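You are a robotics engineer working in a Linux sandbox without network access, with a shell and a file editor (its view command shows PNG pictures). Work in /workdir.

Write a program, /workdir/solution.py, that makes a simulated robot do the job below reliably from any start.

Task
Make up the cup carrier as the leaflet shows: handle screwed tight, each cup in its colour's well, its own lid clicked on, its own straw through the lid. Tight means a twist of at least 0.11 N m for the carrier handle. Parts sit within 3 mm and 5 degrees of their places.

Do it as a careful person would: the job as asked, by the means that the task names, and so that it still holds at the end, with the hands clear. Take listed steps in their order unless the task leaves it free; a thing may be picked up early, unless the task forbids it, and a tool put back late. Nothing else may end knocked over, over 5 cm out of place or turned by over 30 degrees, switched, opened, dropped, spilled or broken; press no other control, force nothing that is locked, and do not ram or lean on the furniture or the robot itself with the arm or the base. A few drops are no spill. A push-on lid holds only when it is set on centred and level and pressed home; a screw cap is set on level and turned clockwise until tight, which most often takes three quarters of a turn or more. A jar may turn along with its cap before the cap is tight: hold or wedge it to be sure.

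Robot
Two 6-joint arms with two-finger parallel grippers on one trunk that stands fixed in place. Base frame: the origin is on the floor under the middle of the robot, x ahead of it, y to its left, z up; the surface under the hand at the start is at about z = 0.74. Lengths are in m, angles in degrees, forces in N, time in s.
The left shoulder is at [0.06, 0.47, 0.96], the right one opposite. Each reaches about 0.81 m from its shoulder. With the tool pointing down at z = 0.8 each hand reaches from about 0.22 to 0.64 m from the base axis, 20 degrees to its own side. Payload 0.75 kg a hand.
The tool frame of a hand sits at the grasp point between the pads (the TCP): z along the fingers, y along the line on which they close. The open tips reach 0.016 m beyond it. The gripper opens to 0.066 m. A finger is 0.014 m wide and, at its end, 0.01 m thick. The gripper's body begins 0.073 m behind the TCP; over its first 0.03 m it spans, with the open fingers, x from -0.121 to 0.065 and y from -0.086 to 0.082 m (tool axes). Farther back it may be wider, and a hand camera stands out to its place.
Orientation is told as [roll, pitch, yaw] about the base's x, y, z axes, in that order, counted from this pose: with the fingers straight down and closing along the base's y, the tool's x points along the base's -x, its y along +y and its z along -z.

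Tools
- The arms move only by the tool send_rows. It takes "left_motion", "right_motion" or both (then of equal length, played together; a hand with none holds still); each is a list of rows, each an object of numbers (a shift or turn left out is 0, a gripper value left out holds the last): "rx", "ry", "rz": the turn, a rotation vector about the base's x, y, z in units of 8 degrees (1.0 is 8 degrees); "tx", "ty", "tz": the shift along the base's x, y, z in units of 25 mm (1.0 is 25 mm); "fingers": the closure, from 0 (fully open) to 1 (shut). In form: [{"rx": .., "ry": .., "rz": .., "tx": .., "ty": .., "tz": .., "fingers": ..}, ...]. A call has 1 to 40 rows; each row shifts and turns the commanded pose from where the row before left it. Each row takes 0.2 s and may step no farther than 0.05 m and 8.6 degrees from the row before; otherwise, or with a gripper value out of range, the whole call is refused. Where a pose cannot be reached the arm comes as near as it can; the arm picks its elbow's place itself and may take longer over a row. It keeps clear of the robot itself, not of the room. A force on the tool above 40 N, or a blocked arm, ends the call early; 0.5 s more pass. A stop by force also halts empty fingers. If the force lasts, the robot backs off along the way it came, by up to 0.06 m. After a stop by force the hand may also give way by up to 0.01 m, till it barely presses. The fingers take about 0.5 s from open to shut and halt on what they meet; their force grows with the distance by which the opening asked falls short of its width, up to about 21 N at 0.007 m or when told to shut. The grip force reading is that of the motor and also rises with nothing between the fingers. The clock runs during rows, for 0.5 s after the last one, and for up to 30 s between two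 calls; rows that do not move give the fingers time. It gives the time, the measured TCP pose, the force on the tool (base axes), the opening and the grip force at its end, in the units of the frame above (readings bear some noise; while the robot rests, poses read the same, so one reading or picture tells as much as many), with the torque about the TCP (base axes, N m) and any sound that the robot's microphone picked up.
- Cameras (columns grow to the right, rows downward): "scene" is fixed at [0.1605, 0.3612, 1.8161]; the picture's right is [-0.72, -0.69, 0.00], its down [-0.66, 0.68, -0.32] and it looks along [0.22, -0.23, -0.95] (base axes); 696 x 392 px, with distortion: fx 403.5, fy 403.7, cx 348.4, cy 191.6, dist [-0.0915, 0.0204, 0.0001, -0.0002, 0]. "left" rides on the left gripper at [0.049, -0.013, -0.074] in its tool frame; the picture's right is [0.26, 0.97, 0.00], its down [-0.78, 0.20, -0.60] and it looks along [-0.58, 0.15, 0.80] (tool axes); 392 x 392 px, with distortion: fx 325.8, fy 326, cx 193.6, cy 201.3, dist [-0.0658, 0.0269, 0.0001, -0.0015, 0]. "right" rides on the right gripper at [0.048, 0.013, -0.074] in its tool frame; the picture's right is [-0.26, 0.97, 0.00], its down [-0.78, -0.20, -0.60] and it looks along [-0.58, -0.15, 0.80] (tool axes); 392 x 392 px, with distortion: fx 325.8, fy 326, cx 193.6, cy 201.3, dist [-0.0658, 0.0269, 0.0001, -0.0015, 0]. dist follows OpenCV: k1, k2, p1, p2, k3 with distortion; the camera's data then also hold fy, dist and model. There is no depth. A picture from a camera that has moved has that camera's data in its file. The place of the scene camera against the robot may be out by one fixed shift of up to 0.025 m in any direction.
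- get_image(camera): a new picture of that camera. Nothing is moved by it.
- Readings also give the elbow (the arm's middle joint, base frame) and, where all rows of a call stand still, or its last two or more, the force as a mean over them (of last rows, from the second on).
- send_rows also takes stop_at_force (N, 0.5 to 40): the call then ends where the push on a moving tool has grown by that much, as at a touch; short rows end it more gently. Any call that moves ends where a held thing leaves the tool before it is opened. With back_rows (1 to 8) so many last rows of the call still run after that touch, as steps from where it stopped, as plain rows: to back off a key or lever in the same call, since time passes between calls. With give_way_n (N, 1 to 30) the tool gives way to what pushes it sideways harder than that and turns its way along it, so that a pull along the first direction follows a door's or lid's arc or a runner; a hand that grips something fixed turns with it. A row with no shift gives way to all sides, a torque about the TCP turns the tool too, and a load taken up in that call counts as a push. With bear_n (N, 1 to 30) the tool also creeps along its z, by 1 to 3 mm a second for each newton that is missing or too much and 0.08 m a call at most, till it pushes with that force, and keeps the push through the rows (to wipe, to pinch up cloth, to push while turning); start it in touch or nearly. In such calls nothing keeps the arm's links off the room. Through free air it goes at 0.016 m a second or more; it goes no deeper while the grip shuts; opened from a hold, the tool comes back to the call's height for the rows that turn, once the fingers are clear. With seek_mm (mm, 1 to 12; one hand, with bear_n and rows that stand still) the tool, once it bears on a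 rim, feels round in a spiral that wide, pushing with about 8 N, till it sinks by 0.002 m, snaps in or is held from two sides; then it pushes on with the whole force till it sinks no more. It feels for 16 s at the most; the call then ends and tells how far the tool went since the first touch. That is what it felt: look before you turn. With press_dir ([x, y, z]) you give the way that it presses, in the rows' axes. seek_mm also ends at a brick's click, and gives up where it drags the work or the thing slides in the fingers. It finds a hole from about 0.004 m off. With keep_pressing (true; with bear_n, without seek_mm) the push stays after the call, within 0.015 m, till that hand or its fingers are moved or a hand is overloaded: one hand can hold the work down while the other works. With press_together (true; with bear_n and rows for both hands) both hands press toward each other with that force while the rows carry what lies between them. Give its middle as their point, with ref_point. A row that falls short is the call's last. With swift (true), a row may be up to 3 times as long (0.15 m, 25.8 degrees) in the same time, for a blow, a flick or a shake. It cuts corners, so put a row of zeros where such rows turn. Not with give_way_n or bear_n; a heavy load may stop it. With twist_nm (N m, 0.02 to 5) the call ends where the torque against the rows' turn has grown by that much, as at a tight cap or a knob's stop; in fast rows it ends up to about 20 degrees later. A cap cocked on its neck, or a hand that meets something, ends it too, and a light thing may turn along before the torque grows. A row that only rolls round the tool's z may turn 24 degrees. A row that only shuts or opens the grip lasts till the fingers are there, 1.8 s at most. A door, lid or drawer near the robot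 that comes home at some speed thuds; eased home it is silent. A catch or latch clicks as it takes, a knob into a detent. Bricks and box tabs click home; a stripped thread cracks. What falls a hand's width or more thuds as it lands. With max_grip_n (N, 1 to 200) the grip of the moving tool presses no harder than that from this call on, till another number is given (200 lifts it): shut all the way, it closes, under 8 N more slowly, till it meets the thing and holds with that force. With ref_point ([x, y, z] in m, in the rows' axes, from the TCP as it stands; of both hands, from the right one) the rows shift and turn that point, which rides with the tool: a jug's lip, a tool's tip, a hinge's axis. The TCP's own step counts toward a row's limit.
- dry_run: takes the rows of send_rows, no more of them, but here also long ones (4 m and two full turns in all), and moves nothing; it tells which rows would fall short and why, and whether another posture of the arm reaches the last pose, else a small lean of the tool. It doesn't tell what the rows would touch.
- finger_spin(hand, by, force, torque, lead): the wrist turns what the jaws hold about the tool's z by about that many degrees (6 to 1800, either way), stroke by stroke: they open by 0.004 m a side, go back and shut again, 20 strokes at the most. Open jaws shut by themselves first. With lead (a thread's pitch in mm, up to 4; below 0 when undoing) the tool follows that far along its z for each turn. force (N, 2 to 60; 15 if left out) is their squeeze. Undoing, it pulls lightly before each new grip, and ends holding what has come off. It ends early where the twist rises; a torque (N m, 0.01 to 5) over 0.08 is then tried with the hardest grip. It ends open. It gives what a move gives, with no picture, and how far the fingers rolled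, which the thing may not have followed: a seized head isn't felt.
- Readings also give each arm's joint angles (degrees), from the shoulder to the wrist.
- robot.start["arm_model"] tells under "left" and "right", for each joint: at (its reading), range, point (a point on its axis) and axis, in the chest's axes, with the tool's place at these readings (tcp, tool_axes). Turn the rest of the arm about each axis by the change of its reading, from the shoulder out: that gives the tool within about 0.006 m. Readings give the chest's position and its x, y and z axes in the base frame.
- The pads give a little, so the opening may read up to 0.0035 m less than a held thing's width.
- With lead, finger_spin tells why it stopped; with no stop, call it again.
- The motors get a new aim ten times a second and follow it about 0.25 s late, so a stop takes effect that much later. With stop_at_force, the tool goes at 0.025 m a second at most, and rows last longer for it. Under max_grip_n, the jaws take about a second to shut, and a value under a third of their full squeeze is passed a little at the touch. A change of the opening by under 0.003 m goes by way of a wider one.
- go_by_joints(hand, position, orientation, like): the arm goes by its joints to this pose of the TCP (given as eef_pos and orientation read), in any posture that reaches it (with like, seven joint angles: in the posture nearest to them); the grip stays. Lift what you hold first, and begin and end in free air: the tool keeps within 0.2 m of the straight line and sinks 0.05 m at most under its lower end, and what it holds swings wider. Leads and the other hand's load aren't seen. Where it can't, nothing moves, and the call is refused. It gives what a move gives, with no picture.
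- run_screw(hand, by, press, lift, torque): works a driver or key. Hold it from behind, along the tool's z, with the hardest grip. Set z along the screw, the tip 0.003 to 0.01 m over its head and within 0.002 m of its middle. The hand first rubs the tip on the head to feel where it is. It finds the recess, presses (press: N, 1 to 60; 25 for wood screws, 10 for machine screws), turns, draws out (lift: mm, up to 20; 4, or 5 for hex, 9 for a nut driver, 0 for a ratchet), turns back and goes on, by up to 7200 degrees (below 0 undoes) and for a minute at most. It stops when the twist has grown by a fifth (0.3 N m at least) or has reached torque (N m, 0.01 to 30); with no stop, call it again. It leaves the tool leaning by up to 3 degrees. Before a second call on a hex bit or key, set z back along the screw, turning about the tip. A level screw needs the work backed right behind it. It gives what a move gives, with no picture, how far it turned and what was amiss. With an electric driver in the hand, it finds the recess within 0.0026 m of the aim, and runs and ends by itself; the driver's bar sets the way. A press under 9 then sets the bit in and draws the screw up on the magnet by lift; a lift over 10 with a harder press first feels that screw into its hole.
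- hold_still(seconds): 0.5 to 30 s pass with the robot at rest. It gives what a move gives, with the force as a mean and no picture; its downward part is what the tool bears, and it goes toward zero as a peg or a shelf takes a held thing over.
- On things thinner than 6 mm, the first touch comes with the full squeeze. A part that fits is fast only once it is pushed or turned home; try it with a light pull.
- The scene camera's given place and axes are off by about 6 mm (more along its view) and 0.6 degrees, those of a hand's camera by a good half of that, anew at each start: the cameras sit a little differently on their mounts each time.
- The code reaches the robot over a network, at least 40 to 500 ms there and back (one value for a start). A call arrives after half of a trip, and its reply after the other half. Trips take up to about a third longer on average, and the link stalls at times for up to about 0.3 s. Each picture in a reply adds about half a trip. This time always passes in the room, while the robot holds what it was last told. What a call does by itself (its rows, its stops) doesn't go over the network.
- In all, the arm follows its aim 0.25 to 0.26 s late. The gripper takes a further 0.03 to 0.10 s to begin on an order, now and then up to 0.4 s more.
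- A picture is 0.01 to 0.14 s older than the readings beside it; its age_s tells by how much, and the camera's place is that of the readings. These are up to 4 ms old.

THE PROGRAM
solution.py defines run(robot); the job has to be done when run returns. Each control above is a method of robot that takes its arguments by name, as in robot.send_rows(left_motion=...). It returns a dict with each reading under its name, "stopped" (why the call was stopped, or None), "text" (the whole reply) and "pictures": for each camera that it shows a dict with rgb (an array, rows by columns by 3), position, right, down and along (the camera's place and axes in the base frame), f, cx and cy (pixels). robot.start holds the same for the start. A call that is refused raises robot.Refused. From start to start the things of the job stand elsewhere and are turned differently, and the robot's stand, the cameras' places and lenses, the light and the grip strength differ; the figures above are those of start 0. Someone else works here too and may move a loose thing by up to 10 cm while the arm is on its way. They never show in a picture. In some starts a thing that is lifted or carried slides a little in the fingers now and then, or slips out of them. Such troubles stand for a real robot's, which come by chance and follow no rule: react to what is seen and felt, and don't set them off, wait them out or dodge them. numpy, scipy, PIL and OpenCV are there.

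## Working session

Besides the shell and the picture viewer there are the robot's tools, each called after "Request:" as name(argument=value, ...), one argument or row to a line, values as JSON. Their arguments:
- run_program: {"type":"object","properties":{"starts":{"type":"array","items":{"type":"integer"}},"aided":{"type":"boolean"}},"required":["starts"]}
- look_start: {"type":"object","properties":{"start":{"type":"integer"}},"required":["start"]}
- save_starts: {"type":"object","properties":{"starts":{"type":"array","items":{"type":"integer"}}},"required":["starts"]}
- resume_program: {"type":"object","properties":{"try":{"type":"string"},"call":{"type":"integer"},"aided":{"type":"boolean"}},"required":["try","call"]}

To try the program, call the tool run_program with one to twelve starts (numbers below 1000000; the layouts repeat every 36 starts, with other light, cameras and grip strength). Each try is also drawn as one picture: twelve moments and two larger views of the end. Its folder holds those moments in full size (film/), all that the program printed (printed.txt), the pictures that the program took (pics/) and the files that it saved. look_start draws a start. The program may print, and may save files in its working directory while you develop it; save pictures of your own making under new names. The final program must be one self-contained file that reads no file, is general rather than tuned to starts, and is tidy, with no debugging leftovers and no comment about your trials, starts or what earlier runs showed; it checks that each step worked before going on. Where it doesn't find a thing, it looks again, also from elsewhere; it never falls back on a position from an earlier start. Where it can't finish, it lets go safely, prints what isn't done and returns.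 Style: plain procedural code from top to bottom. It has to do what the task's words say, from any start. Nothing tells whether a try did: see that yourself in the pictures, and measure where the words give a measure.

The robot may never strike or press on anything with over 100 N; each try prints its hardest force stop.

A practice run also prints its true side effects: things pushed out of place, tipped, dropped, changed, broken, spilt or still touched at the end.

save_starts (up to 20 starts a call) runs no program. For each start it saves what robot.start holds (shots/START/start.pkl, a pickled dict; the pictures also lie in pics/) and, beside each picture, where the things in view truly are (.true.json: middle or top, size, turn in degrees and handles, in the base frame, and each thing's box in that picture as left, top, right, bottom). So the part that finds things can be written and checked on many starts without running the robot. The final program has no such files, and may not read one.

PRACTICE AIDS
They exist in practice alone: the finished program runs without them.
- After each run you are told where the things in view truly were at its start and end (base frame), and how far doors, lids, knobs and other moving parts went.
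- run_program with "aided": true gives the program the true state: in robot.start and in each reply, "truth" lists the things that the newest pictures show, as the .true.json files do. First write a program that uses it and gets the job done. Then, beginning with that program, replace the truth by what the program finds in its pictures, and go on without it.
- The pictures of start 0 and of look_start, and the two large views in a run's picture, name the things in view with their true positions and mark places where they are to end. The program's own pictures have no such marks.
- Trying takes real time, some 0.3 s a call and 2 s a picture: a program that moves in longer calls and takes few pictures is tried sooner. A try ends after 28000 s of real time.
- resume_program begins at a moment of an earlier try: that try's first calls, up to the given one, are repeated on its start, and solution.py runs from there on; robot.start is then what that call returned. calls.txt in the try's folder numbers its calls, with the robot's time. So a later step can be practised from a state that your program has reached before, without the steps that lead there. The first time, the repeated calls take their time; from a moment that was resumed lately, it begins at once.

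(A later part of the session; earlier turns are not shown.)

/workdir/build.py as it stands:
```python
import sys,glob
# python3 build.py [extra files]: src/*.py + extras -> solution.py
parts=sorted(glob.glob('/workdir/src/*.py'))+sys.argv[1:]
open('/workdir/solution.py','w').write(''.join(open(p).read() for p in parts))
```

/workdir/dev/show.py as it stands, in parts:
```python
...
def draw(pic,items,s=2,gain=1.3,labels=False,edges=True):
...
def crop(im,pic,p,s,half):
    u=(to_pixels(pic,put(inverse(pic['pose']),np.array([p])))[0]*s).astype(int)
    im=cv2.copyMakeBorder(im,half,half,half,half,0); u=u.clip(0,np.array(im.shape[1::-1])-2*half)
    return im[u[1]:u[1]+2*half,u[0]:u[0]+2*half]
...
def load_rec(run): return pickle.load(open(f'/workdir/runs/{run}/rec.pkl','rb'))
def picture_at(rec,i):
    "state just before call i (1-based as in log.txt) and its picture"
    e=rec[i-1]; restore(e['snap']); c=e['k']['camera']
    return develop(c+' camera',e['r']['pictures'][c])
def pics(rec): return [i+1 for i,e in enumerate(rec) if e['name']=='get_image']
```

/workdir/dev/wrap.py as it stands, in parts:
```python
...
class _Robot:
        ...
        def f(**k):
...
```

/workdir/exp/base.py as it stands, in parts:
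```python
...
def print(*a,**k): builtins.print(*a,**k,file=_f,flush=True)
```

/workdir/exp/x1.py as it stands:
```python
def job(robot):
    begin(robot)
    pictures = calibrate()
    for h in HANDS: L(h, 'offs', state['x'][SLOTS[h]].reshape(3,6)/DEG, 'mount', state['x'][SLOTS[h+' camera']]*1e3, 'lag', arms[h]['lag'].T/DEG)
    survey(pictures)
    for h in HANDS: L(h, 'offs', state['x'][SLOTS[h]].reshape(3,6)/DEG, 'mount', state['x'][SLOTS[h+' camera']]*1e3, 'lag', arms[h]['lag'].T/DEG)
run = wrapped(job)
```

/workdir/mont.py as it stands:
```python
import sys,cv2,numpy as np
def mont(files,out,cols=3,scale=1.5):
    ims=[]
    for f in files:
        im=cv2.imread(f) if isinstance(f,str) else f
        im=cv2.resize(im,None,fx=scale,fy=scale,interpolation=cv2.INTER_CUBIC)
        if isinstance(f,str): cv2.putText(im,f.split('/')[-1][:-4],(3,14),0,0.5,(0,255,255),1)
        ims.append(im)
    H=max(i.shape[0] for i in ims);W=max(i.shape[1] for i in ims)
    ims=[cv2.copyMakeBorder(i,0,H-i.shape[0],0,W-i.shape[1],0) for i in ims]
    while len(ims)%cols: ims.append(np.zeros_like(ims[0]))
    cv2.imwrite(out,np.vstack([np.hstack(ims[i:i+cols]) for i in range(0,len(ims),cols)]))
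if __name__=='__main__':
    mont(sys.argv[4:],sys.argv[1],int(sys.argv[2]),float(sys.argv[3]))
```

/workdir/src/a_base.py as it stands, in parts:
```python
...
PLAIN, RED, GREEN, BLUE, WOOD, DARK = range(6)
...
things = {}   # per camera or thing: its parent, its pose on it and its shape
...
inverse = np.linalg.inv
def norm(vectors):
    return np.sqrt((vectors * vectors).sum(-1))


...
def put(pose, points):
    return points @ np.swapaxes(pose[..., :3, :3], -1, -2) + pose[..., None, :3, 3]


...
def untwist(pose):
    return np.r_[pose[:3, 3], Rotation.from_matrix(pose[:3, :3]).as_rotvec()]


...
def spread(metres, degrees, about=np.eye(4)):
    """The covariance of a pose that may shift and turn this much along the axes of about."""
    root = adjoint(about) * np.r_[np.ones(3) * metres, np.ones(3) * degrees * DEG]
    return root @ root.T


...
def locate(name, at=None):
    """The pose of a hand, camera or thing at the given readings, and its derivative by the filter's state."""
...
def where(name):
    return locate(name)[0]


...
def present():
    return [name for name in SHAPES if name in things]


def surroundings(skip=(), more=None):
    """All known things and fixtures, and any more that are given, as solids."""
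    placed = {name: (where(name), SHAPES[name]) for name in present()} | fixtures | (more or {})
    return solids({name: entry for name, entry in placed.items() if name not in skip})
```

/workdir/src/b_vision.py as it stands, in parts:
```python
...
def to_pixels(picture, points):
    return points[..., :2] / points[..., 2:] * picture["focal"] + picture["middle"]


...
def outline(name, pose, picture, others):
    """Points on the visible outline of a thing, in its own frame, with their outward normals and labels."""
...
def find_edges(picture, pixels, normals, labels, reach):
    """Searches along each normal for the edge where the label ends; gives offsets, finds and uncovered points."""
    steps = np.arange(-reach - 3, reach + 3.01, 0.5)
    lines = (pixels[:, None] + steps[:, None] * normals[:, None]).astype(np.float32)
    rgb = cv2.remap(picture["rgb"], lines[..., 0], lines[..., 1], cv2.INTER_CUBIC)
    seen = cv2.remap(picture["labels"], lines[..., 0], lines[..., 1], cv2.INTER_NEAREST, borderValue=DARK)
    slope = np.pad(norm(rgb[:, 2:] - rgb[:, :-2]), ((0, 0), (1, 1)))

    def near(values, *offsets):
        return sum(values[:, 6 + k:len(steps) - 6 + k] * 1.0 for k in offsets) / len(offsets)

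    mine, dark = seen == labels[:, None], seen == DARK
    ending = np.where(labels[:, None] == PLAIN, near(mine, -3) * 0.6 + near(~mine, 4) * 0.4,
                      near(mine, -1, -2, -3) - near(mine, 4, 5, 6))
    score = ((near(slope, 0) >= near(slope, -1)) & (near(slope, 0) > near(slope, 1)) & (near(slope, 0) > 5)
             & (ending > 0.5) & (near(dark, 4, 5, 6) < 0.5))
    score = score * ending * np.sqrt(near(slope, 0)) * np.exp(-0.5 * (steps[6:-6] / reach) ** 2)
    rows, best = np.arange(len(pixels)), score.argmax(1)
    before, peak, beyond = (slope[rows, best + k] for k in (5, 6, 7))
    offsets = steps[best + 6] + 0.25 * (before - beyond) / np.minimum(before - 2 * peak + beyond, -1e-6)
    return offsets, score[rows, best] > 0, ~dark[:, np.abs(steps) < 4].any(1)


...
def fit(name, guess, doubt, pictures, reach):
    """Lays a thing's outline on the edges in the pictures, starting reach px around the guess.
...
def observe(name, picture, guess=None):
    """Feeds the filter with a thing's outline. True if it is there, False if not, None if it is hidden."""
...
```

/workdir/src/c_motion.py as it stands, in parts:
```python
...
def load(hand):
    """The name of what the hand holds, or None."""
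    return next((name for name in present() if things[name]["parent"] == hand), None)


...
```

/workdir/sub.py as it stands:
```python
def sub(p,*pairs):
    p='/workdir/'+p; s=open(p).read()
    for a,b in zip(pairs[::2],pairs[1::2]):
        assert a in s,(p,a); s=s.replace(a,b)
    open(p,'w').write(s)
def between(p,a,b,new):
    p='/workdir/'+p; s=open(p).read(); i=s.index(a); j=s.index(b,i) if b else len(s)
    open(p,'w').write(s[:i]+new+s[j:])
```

Request:
run_program(
  starts=[0,18],
  aided=true,
)

```text
start 0: the program ran to its end; ended at 171 s after 52 calls; force stops 0; side effects: none; picture: runs/010_start0/film.png
truly, at the start (base frame, m): cup carrier middle [0.381, 0.134, 0.763], turned -100.0 degrees; juice cup middle [0.411, 0.566, 0.799], turned 2.0 degrees; cup straw middle [0.435, -0.13, 0.835], turned -90.0 degrees; juice cup middle [0.402, 0.413, 0.807], turned -179.0 degrees; cup straw middle [0.525, -0.065, 0.835], turned -90.0 degrees; juice cup middle [0.584, 0.463, 0.807], turned -105.0 degrees; cup straw middle [0.435, -0.06, 0.835], turned -90.0 degrees; carrier handle middle [0.597, -0.181, 0.84], turned 1.0 degrees; cup lid middle [0.32, 0.324, 0.759], turned 33.0 degrees; cup lid middle [0.45, -0.285, 0.755], turned 115.0 degrees; cup lid middle [0.334, -0.248, 0.759], turned -80.0 degrees; lid board middle [0.425, -0.135, 0.764], turned -90.0 degrees; cup board middle [0.425, 0.395, 0.744], turned -90.0 degrees; carrier leaflet middle [0.716, 0.167, 0.873], turned -89.0 degrees
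truly, at the end (base frame, m): cup carrier middle [0.381, 0.134, 0.763], turned -100.0 degrees; juice cup middle [0.411, 0.566, 0.799], turned 2.0 degrees; cup straw middle [0.435, -0.13, 0.835], turned -90.0 degrees; juice cup middle [0.402, 0.413, 0.807], turned -179.0 degrees; cup straw middle [0.525, -0.065, 0.835], turned -90.0 degrees; juice cup middle [0.584, 0.463, 0.807], turned -105.0 degrees; cup straw middle [0.435, -0.06, 0.835], turned -90.0 degrees; carrier handle middle [0.597, -0.181, 0.84], turned 1.0 degrees; cup lid middle [0.32, 0.324, 0.759], turned 33.0 degrees; cup lid middle [0.45, -0.285, 0.755], turned 115.0 degrees; cup lid middle [0.334, -0.248, 0.759], turned -80.0 degrees; cup board middle [0.425, 0.395, 0.744], turned -90.0 degrees

start 18: the program ran to its end; ended at 141 s after 53 calls; force stops 0; side effects: none; picture: runs/010_start18/film.png
truly, at the start (base frame, m): cup carrier middle [0.442, 0.193, 0.763], turned -99.0 degrees; juice cup middle [0.399, 0.635, 0.778], turned -26.0 degrees; cup straw middle [0.426, -0.074, 0.835], turned -92.0 degrees; juice cup middle [0.657, 0.453, 0.763], turned -78.0 degrees; cup straw middle [0.518, -0.012, 0.835], turned -92.0 degrees; juice cup middle [0.502, 0.553, 0.807], turned 97.0 degrees; cup straw middle [0.428, -0.004, 0.835], turned -92.0 degrees; carrier handle middle [0.411, -0.163, 0.848], turned 157.0 degrees; cup lid middle [0.295, 0.372, 0.759], turned -61.0 degrees; cup lid middle [0.579, -0.099, 0.758], turned -27.0 degrees; cup lid middle [0.281, -0.088, 0.759], turned 12.0 degrees; cup board middle [0.417, 0.443, 0.744], turned -91.0 degrees; carrier leaflet middle [0.695, 0.169, 0.873], turned -91.0 degrees; lid board middle [0.416, -0.078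, 0.764], turned -92.0 degrees
truly, at the end (base frame, m): cup carrier middle [0.442, 0.193, 0.763], turned -99.0 degrees; juice cup middle [0.399, 0.635, 0.778], turned -26.0 degrees; cup straw middle [0.426, -0.074, 0.835], turned -92.0 degrees; juice cup middle [0.657, 0.453, 0.763], turned -78.0 degrees; cup straw middle [0.518, -0.012, 0.835], turned -92.0 degrees; juice cup middle [0.502, 0.553, 0.807], turned 97.0 degrees; cup straw middle [0.428, -0.004, 0.835], turned -92.0 degrees; carrier handle middle [0.411, -0.163, 0.848], turned 157.0 degrees; cup lid middle [0.295, 0.372, 0.759], turned -61.0 degrees; cup lid middle [0.579, -0.099, 0.758], turned -27.0 degrees; cup lid middle [0.281, -0.088, 0.759], turned 12.0 degrees; cup board middle [0.417, 0.443, 0.744], turned -91.0 degrees
```

```bash
cd /workdir; for r in runs/010_*; do grep -v "move\|obs" $r/log.txt | cut -c1-190; done
```

```text
[33 87s] left offs [[-0.02  0.94 -0.59  1.37  0.03 -0.07]
 [ 0.   -0.07 -0.   -0.4  -0.48  0.  ]
 [-0.   -0.   -0.   -0.   -0.   -0.  ]] mount [-0.6  -2.17 -5.71 -0.34  2.47  2.36] lag [[-0.   -0.13  0.13  0.13 -0.02 -0.05]
 [ 0.   -0.13 -0.12 -0.45  0.58  0.  ]
 [ 0.13  0.65  0.19  0.14  0.12  0.22]]
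[33 87s] right offs [[ 0.38 -1.08 -0.24 -1.13 -0.85 -0.38]
 [ 0.    0.13  0.06  0.14 -0.18  0.  ]
 [ 0.03  0.01  0.02 -0.02  0.11 -0.02]] mount [ 2.72 -3.56 -8.   -4.89 -3.17 -3.37] lag [[ 0.05  0.08 -0.2   0.2  -0.22 -0.12]
 [ 0.   -0.13 -0.05 -0.27  0.21  0.  ]
 [-0.    0.73  0.31  0.46  0.35 -0.02]]
[52 145s] left offs [[-0.08  0.43 -1.06  1.46 -0.03 -0.25]
 [ 0.   -0.03  0.17 -0.3  -0.47  0.  ]
 [-0.02  0.01  0.01 -0.03  0.03 -0.04]] mount [-1.01 -1.67 -4.79  2.4   1.79  2.88] lag [[ 0.02  0.03  0.17 -0.01 -0.03 -0.02]
 [ 0.   -0.16 -0.18 -0.48  0.54  0.  ]
 [ 0.14  0.6   0.26  0.15  0.12  0.23]]
[52 145s] right offs [[ 0.46 -0.7   0.47 -1.28 -0.76 -0.39]
 [ 0.    0.06 -0.13  0.27  0.13  0.  ]
 [ 0.05  0.03 -0.01 -0.03 -0.02 -0.04]] mount [ 1.63 -2.53 -5.63 -3.2  -0.94 -1.99] lag [[-0.12  0.09 -0.18  0.09 -0.01 -0.09]
 [ 0.   -0.14 -0.06 -0.15 -0.35  0.  ]
 [ 0.    0.66  0.23  0.43  0.23  0.01]]
[52 145s]    carrier None [385.5 139.5 762.4] err [ 4.5  5.5 -0.6] tilt 0.5/0 yaw -100.0 age 0
[52 145s]    tray None [488.7 714.4 756.2] err [3.7 4.4 1.2] tilt 0.4/0 yaw -90.0 age 13
[52 145s]    red cup None [393.2 702.  898.6] err [-17.8 136.   99.6] tilt 28.9/0 yaw 2.0 age 0
[52 145s]    red lid None [322.6 327.  759.4] err [2.6 3.  0.4] tilt 3.5/0 yaw 33.0 age 0
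[52 145s]    green cup None [403.3 417.2 804.8] err [ 1.3  4.2 -2.2] tilt 0.2/0 yaw -179.0 age 0
[52 145s]    green lid None [ 455.1 -285.7  757. ] err [ 5.1 -0.7  2. ] tilt 9.5/8 yaw 115.0 age 0
[52 145s]    blue cup None [587.2 467.8 805.8] err [ 3.2  4.8 -1.2] tilt 0.4/0 yaw -105.0 age 0
[52 145s]    blue lid None [ 338.9 -248.8  759.8] err [ 4.9 -0.8  0.8] tilt 0.9/0 yaw -80.0 age 0
[52 145s]    blue straw None [438.3 -59.2 877.6] err [ 3.3  0.8 42.6] tilt 1.0/0 yaw -90.0 age 0
[34 74s] left offs [[ 1.01 -0.1  -0.56 -1.29  1.33 -0.34]
 [ 0.    0.03  0.13 -0.43  0.11  0.  ]
 [-0.    0.   -0.   -0.   -0.    0.  ]] mount [ 1.19 -0.15  0.78 -8.55 -2.42 -3.73] lag [[-0.17  0.05 -0.24  0.02  0.02 -0.04]
 [ 0.   -0.15 -0.05 -0.8   0.09  0.  ]
 [ 0.24  0.76  0.4   0.11  0.23  0.07]]
[34 74s] right offs [[ 0.3  -0.34 -0.24  0.55 -0.96  0.89]
 [ 0.    0.03  0.09 -0.08 -0.17  0.  ]
 [-0.02  0.02  0.01 -0.    0.01  0.01]] mount [-1.13 -3.59  0.81  1.15 -8.84 -7.55] lag [[ 0.11  0.05 -0.48 -0.04 -0.11 -0.01]
 [ 0.   -0.13 -0.01 -0.58 -0.17  0.  ]
 [ 0.13  0.79  0.45 -0.02  0.12 -0.02]]
[53 128s] left offs [[ 0.9   0.42  0.17 -1.14  1.41 -0.35]
 [ 0.   -0.02 -0.13 -0.49 -0.28  0.  ]
 [-0.07 -0.04 -0.01  0.02  0.07 -0.03]] mount [ 2.03  0.93  0.89 -5.81 -3.19 -4.83] lag [[ 0.02 -0.08 -0.17  0.02  0.03  0.08]
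 [ 0.   -0.11 -0.11 -0.75  0.09  0.  ]
 [ 0.2   0.6   0.4   0.12  0.24  0.07]]
[53 128s] right offs [[ 0.31 -1.61  0.47  0.44 -1.08  1.05]
 [ 0.    0.08  0.08  0.35  0.15  0.  ]
 [ 0.02  0.02 -0.01 -0.11 -0.01 -0.08]] mount [-0.62 -2.57  5.98  6.68 -7.38 -9.06] lag [[ 0.1  -0.04  0.29  0.04 -0.14  0.06]
 [ 0.   -0.12 -0.15 -0.5  -0.03  0.  ]
 [ 0.15  0.71  0.38  0.05  0.05  0.02]]
[53 128s]    carrier None [442.1 194.6 765.2] err [0.1 1.6 2.2] tilt 1.6/0 yaw -99.0 age 0
[53 128s]    tray None [480.1 764.9 755.7] err [-4.9  3.9  0.7] tilt 0.6/0 yaw -90.0 age 13
[53 128s]    red cup None [256.1 308.9 953.2] err [-245.9 -244.1  146.2] tilt 16.6/0 yaw 97.0 age 0
[53 128s]    red lid None [291.2 372.6 748.2] err [ -3.8   0.6 -10.8] tilt 176.0/0 yaw -61.0 age 0
[53 128s]    green cup None [654.7 456.1 764.2] err [-2.3  3.1  1.2] tilt 88.4/88 yaw -78.0 age 0
[53 128s]    green lid None [577.7 -96.5 762.4] err [-1.3  2.5  4.4] tilt 15.3/15 yaw -27.0 age 0
[53 128s]    blue lid None [280.9 -89.8 751.3] err [-0.1 -1.8 -7.7] tilt 178.9/0 yaw 12.0 age 0
[53 128s]    blue straw None [426.6  -3.1 840.1] err [-1.4  0.9  5.1] tilt 179.4/0 yaw -92.0 age 0
```

```bash
cd /workdir/dev; cat > t14.py <<'E'
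from show import *
ims=[]
for run,idx in (('010_start0',(9,15,25,29)),('010_start18',(11,17,26,30))):
  rec=load_rec(run); P=pics(rec)
  for i in idx:
    i=min(P,key=lambda k:abs(k-i)); pic=picture_at(rec,i); observe('carrier',pic); pic['pose']=locate(pic['camera'],pic['at'])[0]
    r=fit('carrier',where('carrier'),spread(.01,3),[pic],6)
    ims.append(crop(draw(pic,[('carrier',r['pose'])],3),pic,r['pose'][:3,3],3,230)); print(i,r['share'].round(2),untwist(inverse(where('carrier'))@r['pose'])*1e3)
mont(ims,'/workdir/v/a.png',4,1)
E
python3 t14.py
```

```text
9 0.9 [-0.03  0.06  0.06 -0.11 -0.25  0.27]
15 0.64 [ 0.13  0.1   0.35  1.71 -6.2   0.64]
24 0.64 [ 0.4   0.19  0.65  1.51 -3.18  1.04]
28 0.68 [ 0.26  0.1   0.89  0.21 -6.57 -0.8 ]
11 0.86 [-0.04  0.07  0.14 -1.57  0.85  0.19]
17 0.73 [-0.47  1.02 -0.41 -4.1  -4.27 -2.68]
26 0.8 [ 0.29 -0.39  0.15 -0.1  -0.24  1.25]
29 0.71 [ 0.23  0.06  0.31  4.2   1.16 -0.51]
```

View /workdir/v/a.png

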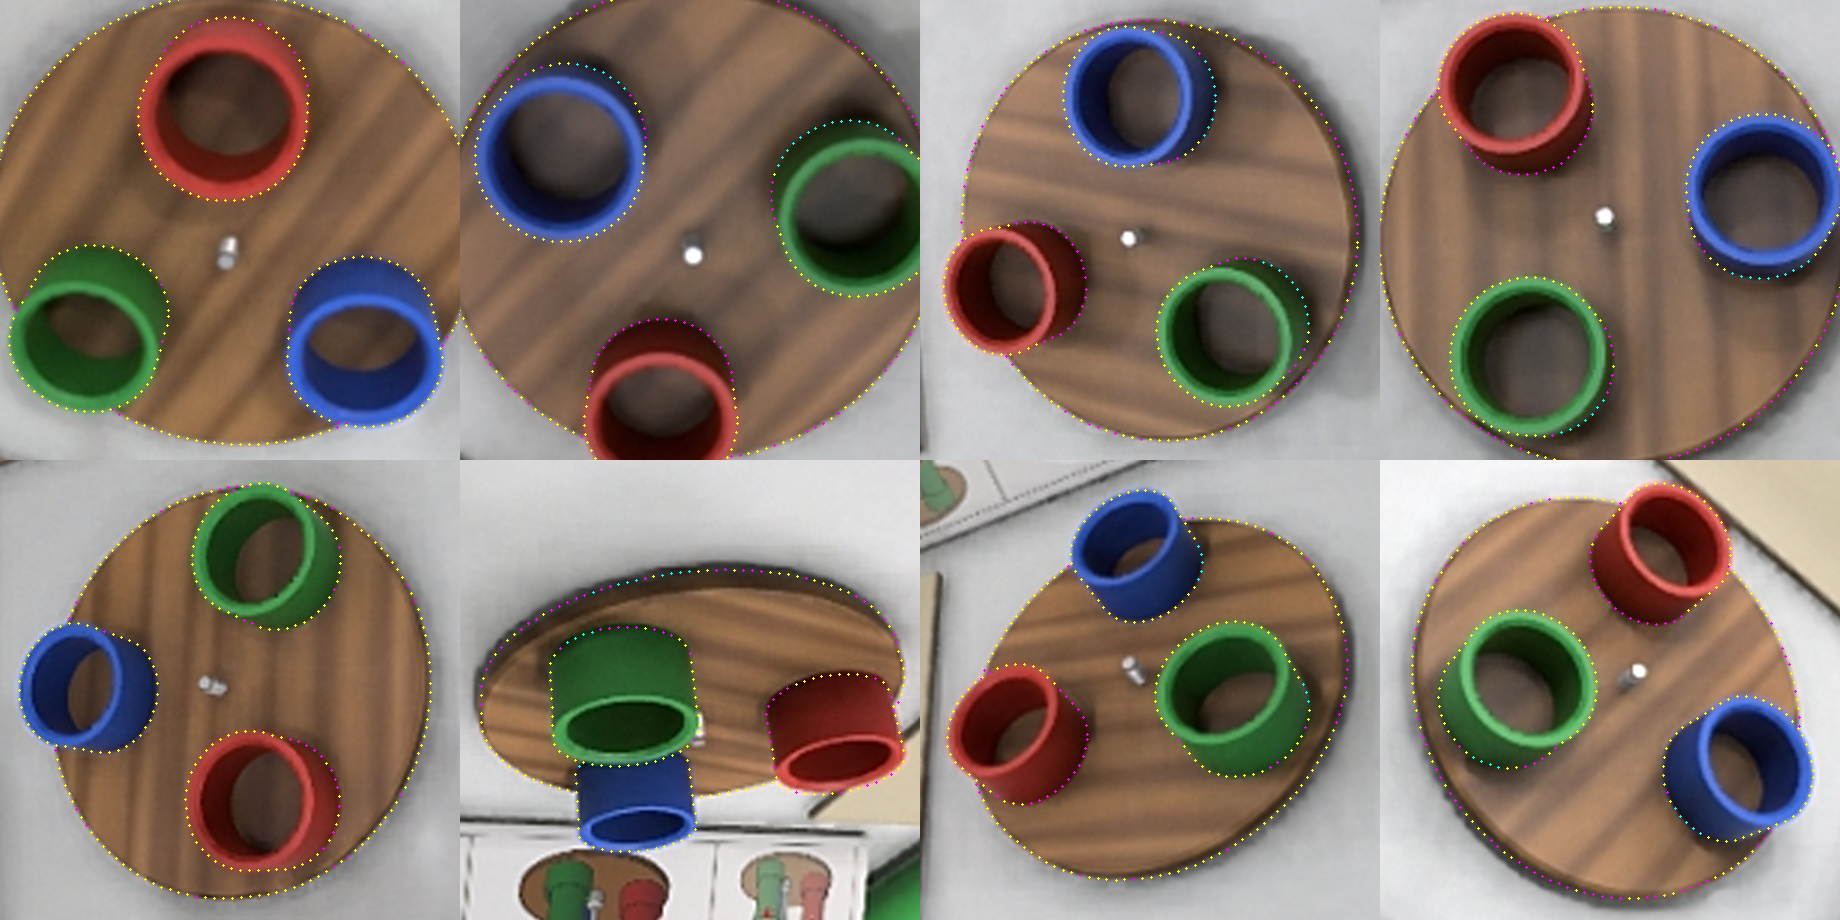

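```bash
cd /workdir/dev; cat > t15.py <<'E'
from show import *
data=[]
for run in ('010_start0','010_start18'):
  rec=load_rec(run)
  for i in pics(rec)[1:15]:
    pic=picture_at(rec,i)
    if pic['camera'][0]=='s': continue
    if observe('carrier',pic):
        pic['pose']=locate(pic['camera'],pic['at'])[0]
        r=fit('carrier',where('carrier'),spread(.01,3),[pic],6); data.append((pic,r['pose']))
for n in present(): things.pop(n)
# mean colour profiles across the edge, by class
steps=np.arange(-5,5.01,1.); acc={}
for pic,T in data[:12]:
    P,n,l=outline('carrier',T,pic,surroundings()); uv=to_pixels(pic,put(inverse(pic['pose'])@T,P))
    lines=(uv[:,None]+steps[:,None]*n[:,None]).astype(np.float32); rgb=cv2.remap(pic['rgb'],lines[...,0],lines[...,1],cv2.INTER_CUBIC)
    out=cv2.remap(pic['labels'],lines[...,0],lines[...,1],cv2.INTER_NEAREST)[:,-1]
    for a,b,c,d in zip(l,P[:,2].round(4),out,rgb): acc.setdefault((int(a),float(b),int(c)),[]).append(d)
for k in sorted(acc):
    if len(acc[k])>60:
        m=np.mean(acc[k],0); print(k,len(acc[k]),' | '.join(' '.join('%3d'%v for v in m[1:-1,c]) for c in range(3)))
pickle.dump(data,open('/tmp/car.pkl','wb'))
E
python3 t15.py
```

```text
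(1, 0.0135, 4) 204  74  70  64  56  59  69  70  73  78 |  27  26  24  22  33  49  53  56  59 |  21  20  17  14  24  39  41  43  46
(1, 0.046, 0) 168  90 118 141 144 146 144 138 139 142 |  26  43  61  74 101 123 131 136 139 |  22  39  59  71  97 120 127 132 136
(1, 0.046, 4) 160 123 141 150 143 123 100  91  90  91 |  41  52  61  65  65  63  66  68  69 |  36  48  58  60  56  50  51  53  54
(2, 0.0135, 4) 201  40  39  36  37  43  54  60  64  69 |  76  70  62  53  48  48  49  50  54 |  40  37  32  28  28  33  36  38  41
(2, 0.046, 0) 93  41  47  52  61  75  90  99 103 106 |  89 101 107 105 101  98  98 100 104 |  44  53  59  64  73  84  91  96 102
(2, 0.046, 4) 216  36  48  66  76  80  85  93  96  96 |  83 102 120 117  97  79  76  75  76 |  40  54  73  75  65  57  59  60  60
(3, 0.0135, 4) 203  32  30  29  31  46  65  71  74  79 |  43  39  35  32  40  53  54  57  60 |  82  73  63  52  48  50  44  44  47
(3, 0.046, 0) 164  29  40  48  58  91 122 131 134 136 |  51  65  74  78 101 124 129 132 135 | 112 136 147 141 142 142 133 132 135
(3, 0.046, 4) 136  30  42  58  67  80  90  95  98  98 |  50  66  81  81  80  76  75  76  76 | 110 136 152 140 112  82  65  61  61
(4, 0.0, 0) 420  91  86  78  68  70  75  80  89 100 |  70  66  59  54  61  72  79  89 100 |  54  50  44  41  54  70  79  89 101
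(4, 0.0135, 0) 1020  99 100  98  90 105 123 125 126 130 |  79  79  77  72  94 119 124 126 130 |  66  66  63  59  86 118 125 127 131
```

```bash
cd /workdir/dev; cat > t16.py <<'E'
from show import *
data=pickle.load(open('/tmp/car.pkl','rb')); rec=load_rec('010_start0'); picture_at(rec,7)
for n in present(): things.pop(n)
import inspect
src=inspect.getsource(S.find_edges)
def variant(lam,gam,thr):
    s=src.replace('    slope = np.pad','    rgb=100*(rgb.clip(1)/100)**%f/%f; rgb = rgb-(1-%f)*rgb.mean(2,keepdims=True)\n    slope = np.pad'%(gam,gam,lam)).replace('> 5)','> %f)'%thr)
    exec(s,S.__dict__)
for lam,gam,thr in ((1,1,5),(1,1,2),(.5,1,2),(.3,1,2),(.15,1,2),(0,1,2),(1,2.2,1),(.3,2.2,1),(0,2.2,1),(.3,.5,2)):
    variant(lam,gam,thr); sh=[]; acc={}
    for pic,T in data:
        r=S.fit('carrier',T,spread(.01,3),[pic],4); sh.append(r['share'])
        P,n,l=outline('carrier',r['pose'],pic,surroundings()); uv=to_pixels(pic,put(inverse(pic['pose'])@r['pose'],P)); off,f,b=S.find_edges(pic,uv,n,l,2.5)
        for a,z,o,ff in zip(l,P[:,2].round(4),off,f): acc.setdefault((int(a),float(z)),[]).append(o if ff else np.nan)
    print(lam,gam,thr,'share %.2f'%np.mean(sh),' '.join('%d/%.0f:%+.2f~%.2f(%.0f)'%(k[0],k[1]*1e3,np.nanmedian(v),1.48*np.nanmedian(np.abs(v-np.nanmedian(v))),100*np.isnan(v).mean()) for k,v in sorted(acc.items()) if len(v)>200))
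E
python3 t16.py
```

```text
1 1 5 share 0.76 1/14:-1.17~1.03(45) 1/46:-0.02~0.23(1) 2/14:-0.01~0.76(15) 2/46:-0.08~0.25(0) 3/14:+0.01~0.23(10) 3/46:+0.02~0.19(0) 4/0:-0.47~0.87(8) 4/14:-0.00~0.27(17)
1 1 2 share 0.76 1/14:-1.17~1.09(44) 1/46:-0.02~0.24(1) 2/14:-0.02~0.73(13) 2/46:-0.08~0.25(0) 3/14:+0.01~0.22(9) 3/46:+0.02~0.19(0) 4/0:-0.46~0.85(7) 4/14:-0.00~0.27(17)
0.5 1 2 share 0.78 1/14:-0.85~1.09(50) 1/46:-0.00~0.22(0) 2/14:+0.03~0.55(16) 2/46:-0.08~0.23(0) 3/14:+0.02~0.18(11) 3/46:+0.03~0.17(0) 4/0:-0.44~0.76(7) 4/14:+0.01~0.24(19)
0.3 1 2 share 0.80 1/14:-0.41~0.76(61) 1/46:+0.01~0.23(0) 2/14:+0.06~0.43(16) 2/46:-0.06~0.20(0) 3/14:+0.03~0.17(10) 3/46:+0.03~0.15(0) 4/0:-0.41~0.68(6) 4/14:+0.02~0.22(20)
0.15 1 2 share 0.82 1/14:-0.25~0.63(65) 1/46:+0.02~0.24(0) 2/14:+0.05~0.38(17) 2/46:-0.08~0.20(0) 3/14:+0.01~0.19(9) 3/46:+0.03~0.17(0) 4/0:-0.47~0.61(6) 4/14:-0.00~0.20(22)
0 1 2 share 0.82 1/14:-0.32~0.62(58) 1/46:-0.01~0.25(0) 2/14:+0.01~0.43(13) 2/46:-0.10~0.24(0) 3/14:-0.03~0.26(9) 3/46:+0.01~0.19(0) 4/0:-0.59~0.64(3) 4/14:-0.04~0.23(21)
1 2.2 1 share 0.66 1/14:-1.46~0.67(39) 1/46:-0.15~0.23(0) 2/14:-0.42~1.26(19) 2/46:-0.20~0.30(0) 3/14:+0.05~0.65(14) 3/46:-0.09~0.25(0) 4/0:-0.78~1.17(16) 4/14:-0.16~0.44(19)
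0.3 2.2 1 share 0.62 1/14:-1.31~0.50(41) 1/46:-0.21~0.26(0) 2/14:-0.40~1.16(26) 2/46:-0.35~0.38(0) 3/14:-0.23~1.17(20) 3/46:-0.20~0.40(0) 4/0:-0.90~1.19(14) 4/14:-0.34~0.67(25)
0 2.2 1 share 0.61 1/14:-0.76~0.97(37) 1/46:-0.05~0.56(1) 2/14:-0.13~1.03(32) 2/46:-0.10~0.39(0) 3/14:-0.22~0.93(24) 3/46:-0.05~0.50(1) 4/0:-0.63~0.80(12) 4/14:-0.60~0.66(31)
0.3 0.5 2 share 0.84 1/14:-0.32~0.85(55) 1/46:+0.01~0.33(0) 2/14:+0.01~0.42(12) 2/46:-0.06~0.28(0) 3/14:-0.13~0.25(6) 3/46:-0.03~0.37(0) 4/0:-0.42~0.57(4) 4/14:+0.01~0.20(16)
```

```bash
cd /workdir/dev; python3 - <<'E'
s=open('t16.py').read()
s=s[:s.index('def variant')]+'''def variant(lam,gam,thr):
    s=src.replace('norm(rgb[:, 2:] - rgb[:, :-2])','np.sqrt(norm(np.cross(rgb[:, 2:]+%f, rgb[:, :-2]+%f))+%f*((rgb[:, 2:] - rgb[:, :-2])**2).sum(-1))'%(gam,gam,lam)).replace('> 5)','> %f)'%thr)
    exec(s,S.__dict__)
for lam,gam,thr in ((0,0,8),(0,10,8),(0,30,8),(0.1,0,8),(0.3,0,8),(0,0,14)):
'''+s[s.index('    variant(lam,gam,thr); sh'):]
open('t16.py','w').write(s)
E
python3 t16.py
```

```text
0 0 8 share 0.83 1/14:-0.80~1.48(52) 1/46:+0.01~0.33(1) 2/14:+0.04~0.42(13) 2/46:-0.08~0.25(0) 3/14:-0.04~0.25(5) 3/46:-0.00~0.18(0) 4/0:-0.39~0.50(4) 4/14:+0.02~0.22(19)
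0 10 8 share 0.83 1/14:-0.55~1.27(56) 1/46:+0.01~0.34(1) 2/14:+0.05~0.42(13) 2/46:-0.08~0.25(0) 3/14:-0.05~0.24(5) 3/46:-0.00~0.17(0) 4/0:-0.38~0.50(3) 4/14:+0.02~0.21(18)
0 30 8 share 0.83 1/14:-0.34~1.10(60) 1/46:-0.00~0.31(1) 2/14:+0.05~0.41(13) 2/46:-0.09~0.26(0) 3/14:-0.05~0.26(5) 3/46:+0.01~0.17(0) 4/0:-0.42~0.49(3) 4/14:+0.02~0.22(19)
0.1 0 8 share 0.82 1/14:-0.87~1.49(50) 1/46:+0.02~0.31(1) 2/14:+0.04~0.39(16) 2/46:-0.07~0.23(0) 3/14:-0.00~0.18(9) 3/46:+0.02~0.17(0) 4/0:-0.35~0.51(6) 4/14:+0.03~0.20(19)
0.3 0 8 share 0.82 1/14:-0.91~1.51(52) 1/46:+0.01~0.28(2) 2/14:+0.04~0.42(14) 2/46:-0.06~0.22(0) 3/14:+0.02~0.15(10) 3/46:+0.02~0.16(0) 4/0:-0.36~0.53(8) 4/14:+0.03~0.20(19)
0 0 14 share 0.83 1/14:-0.32~0.84(64) 1/46:+0.02~0.35(2) 2/14:+0.05~0.43(15) 2/46:-0.07~0.26(0) 3/14:-0.04~0.23(7) 3/46:+0.01~0.17(0) 4/0:-0.36~0.50(4) 4/14:+0.03~0.21(20)
```

```bash
cd /workdir; python3 - <<'E'
from sub import *
sub('src/b_vision.py','''    slope = np.pad(norm(rgb[:, 2:] - rgb[:, :-2]), ((0, 0), (1, 1)))
''','''    rgb -= rgb.mean(2, keepdims=True) * np.where(labels == PLAIN, 0, 0.8)[:, None, None]    # shadows count for little
    slope = np.pad(norm(rgb[:, 2:] - rgb[:, :-2]), ((0, 0), (1, 1)))
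''','(near(slope, 0) > 5)','(near(slope, 0) > 2.5)')
E
python3 build.py dev/wrap.py exp/x1.py; cd dev; python3 - <<'E'
from show import *
ims=[]
for run in ('010_start0','010_start18'):
  rec=load_rec(run)
  for i in pics(rec)[-9:-1]:
    pic=picture_at(rec,i); ims.append(draw(pic,[],.6))
  ims.append(draw(picture_at(rec,pics(rec)[-1]),[],.6)[:,100:335])
mont(ims,'/workdir/v/a.png',6,1.2)
E
```

```text
(no output)
```

View /workdir/v/a.png

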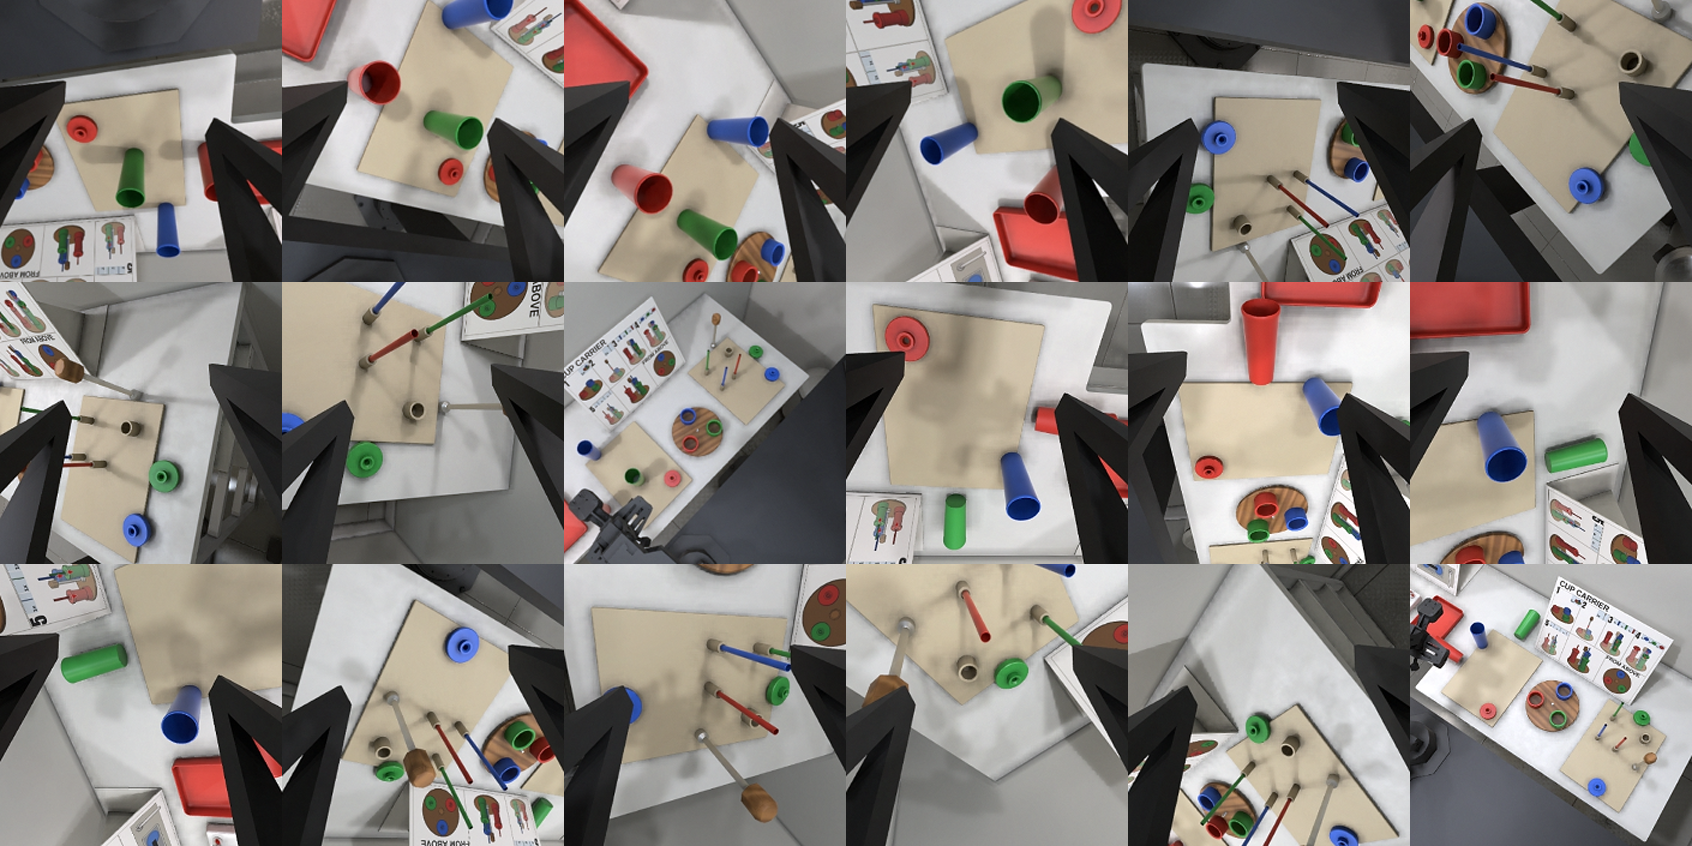

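```bash
cd /workdir && ls && wc -l src/*.py dev/*.py
```

```text
build.py
dev
exp
kin.py
mont.py
pics
runs
shots
solution.py
src
start0
sub.py
v
  319 src/a_base.py
  330 src/b_vision.py
  324 src/c_motion.py
  135 src/d_survey.py
   35 dev/mock.py
   31 dev/show.py
   32 dev/t1.py
   12 dev/t10.py
   13 dev/t11.py
    8 dev/t12.py
    7 dev/t13.py
    9 dev/t14.py
   22 dev/t15.py
   15 dev/t16.py
   40 dev/t2.py
   12 dev/t3.py
   31 dev/t4.py
   52 dev/t5.py
   48 dev/t6.py
   12 dev/v1.py
  106 dev/vis0.py
   65 dev/wrap.py
 1658 total
```

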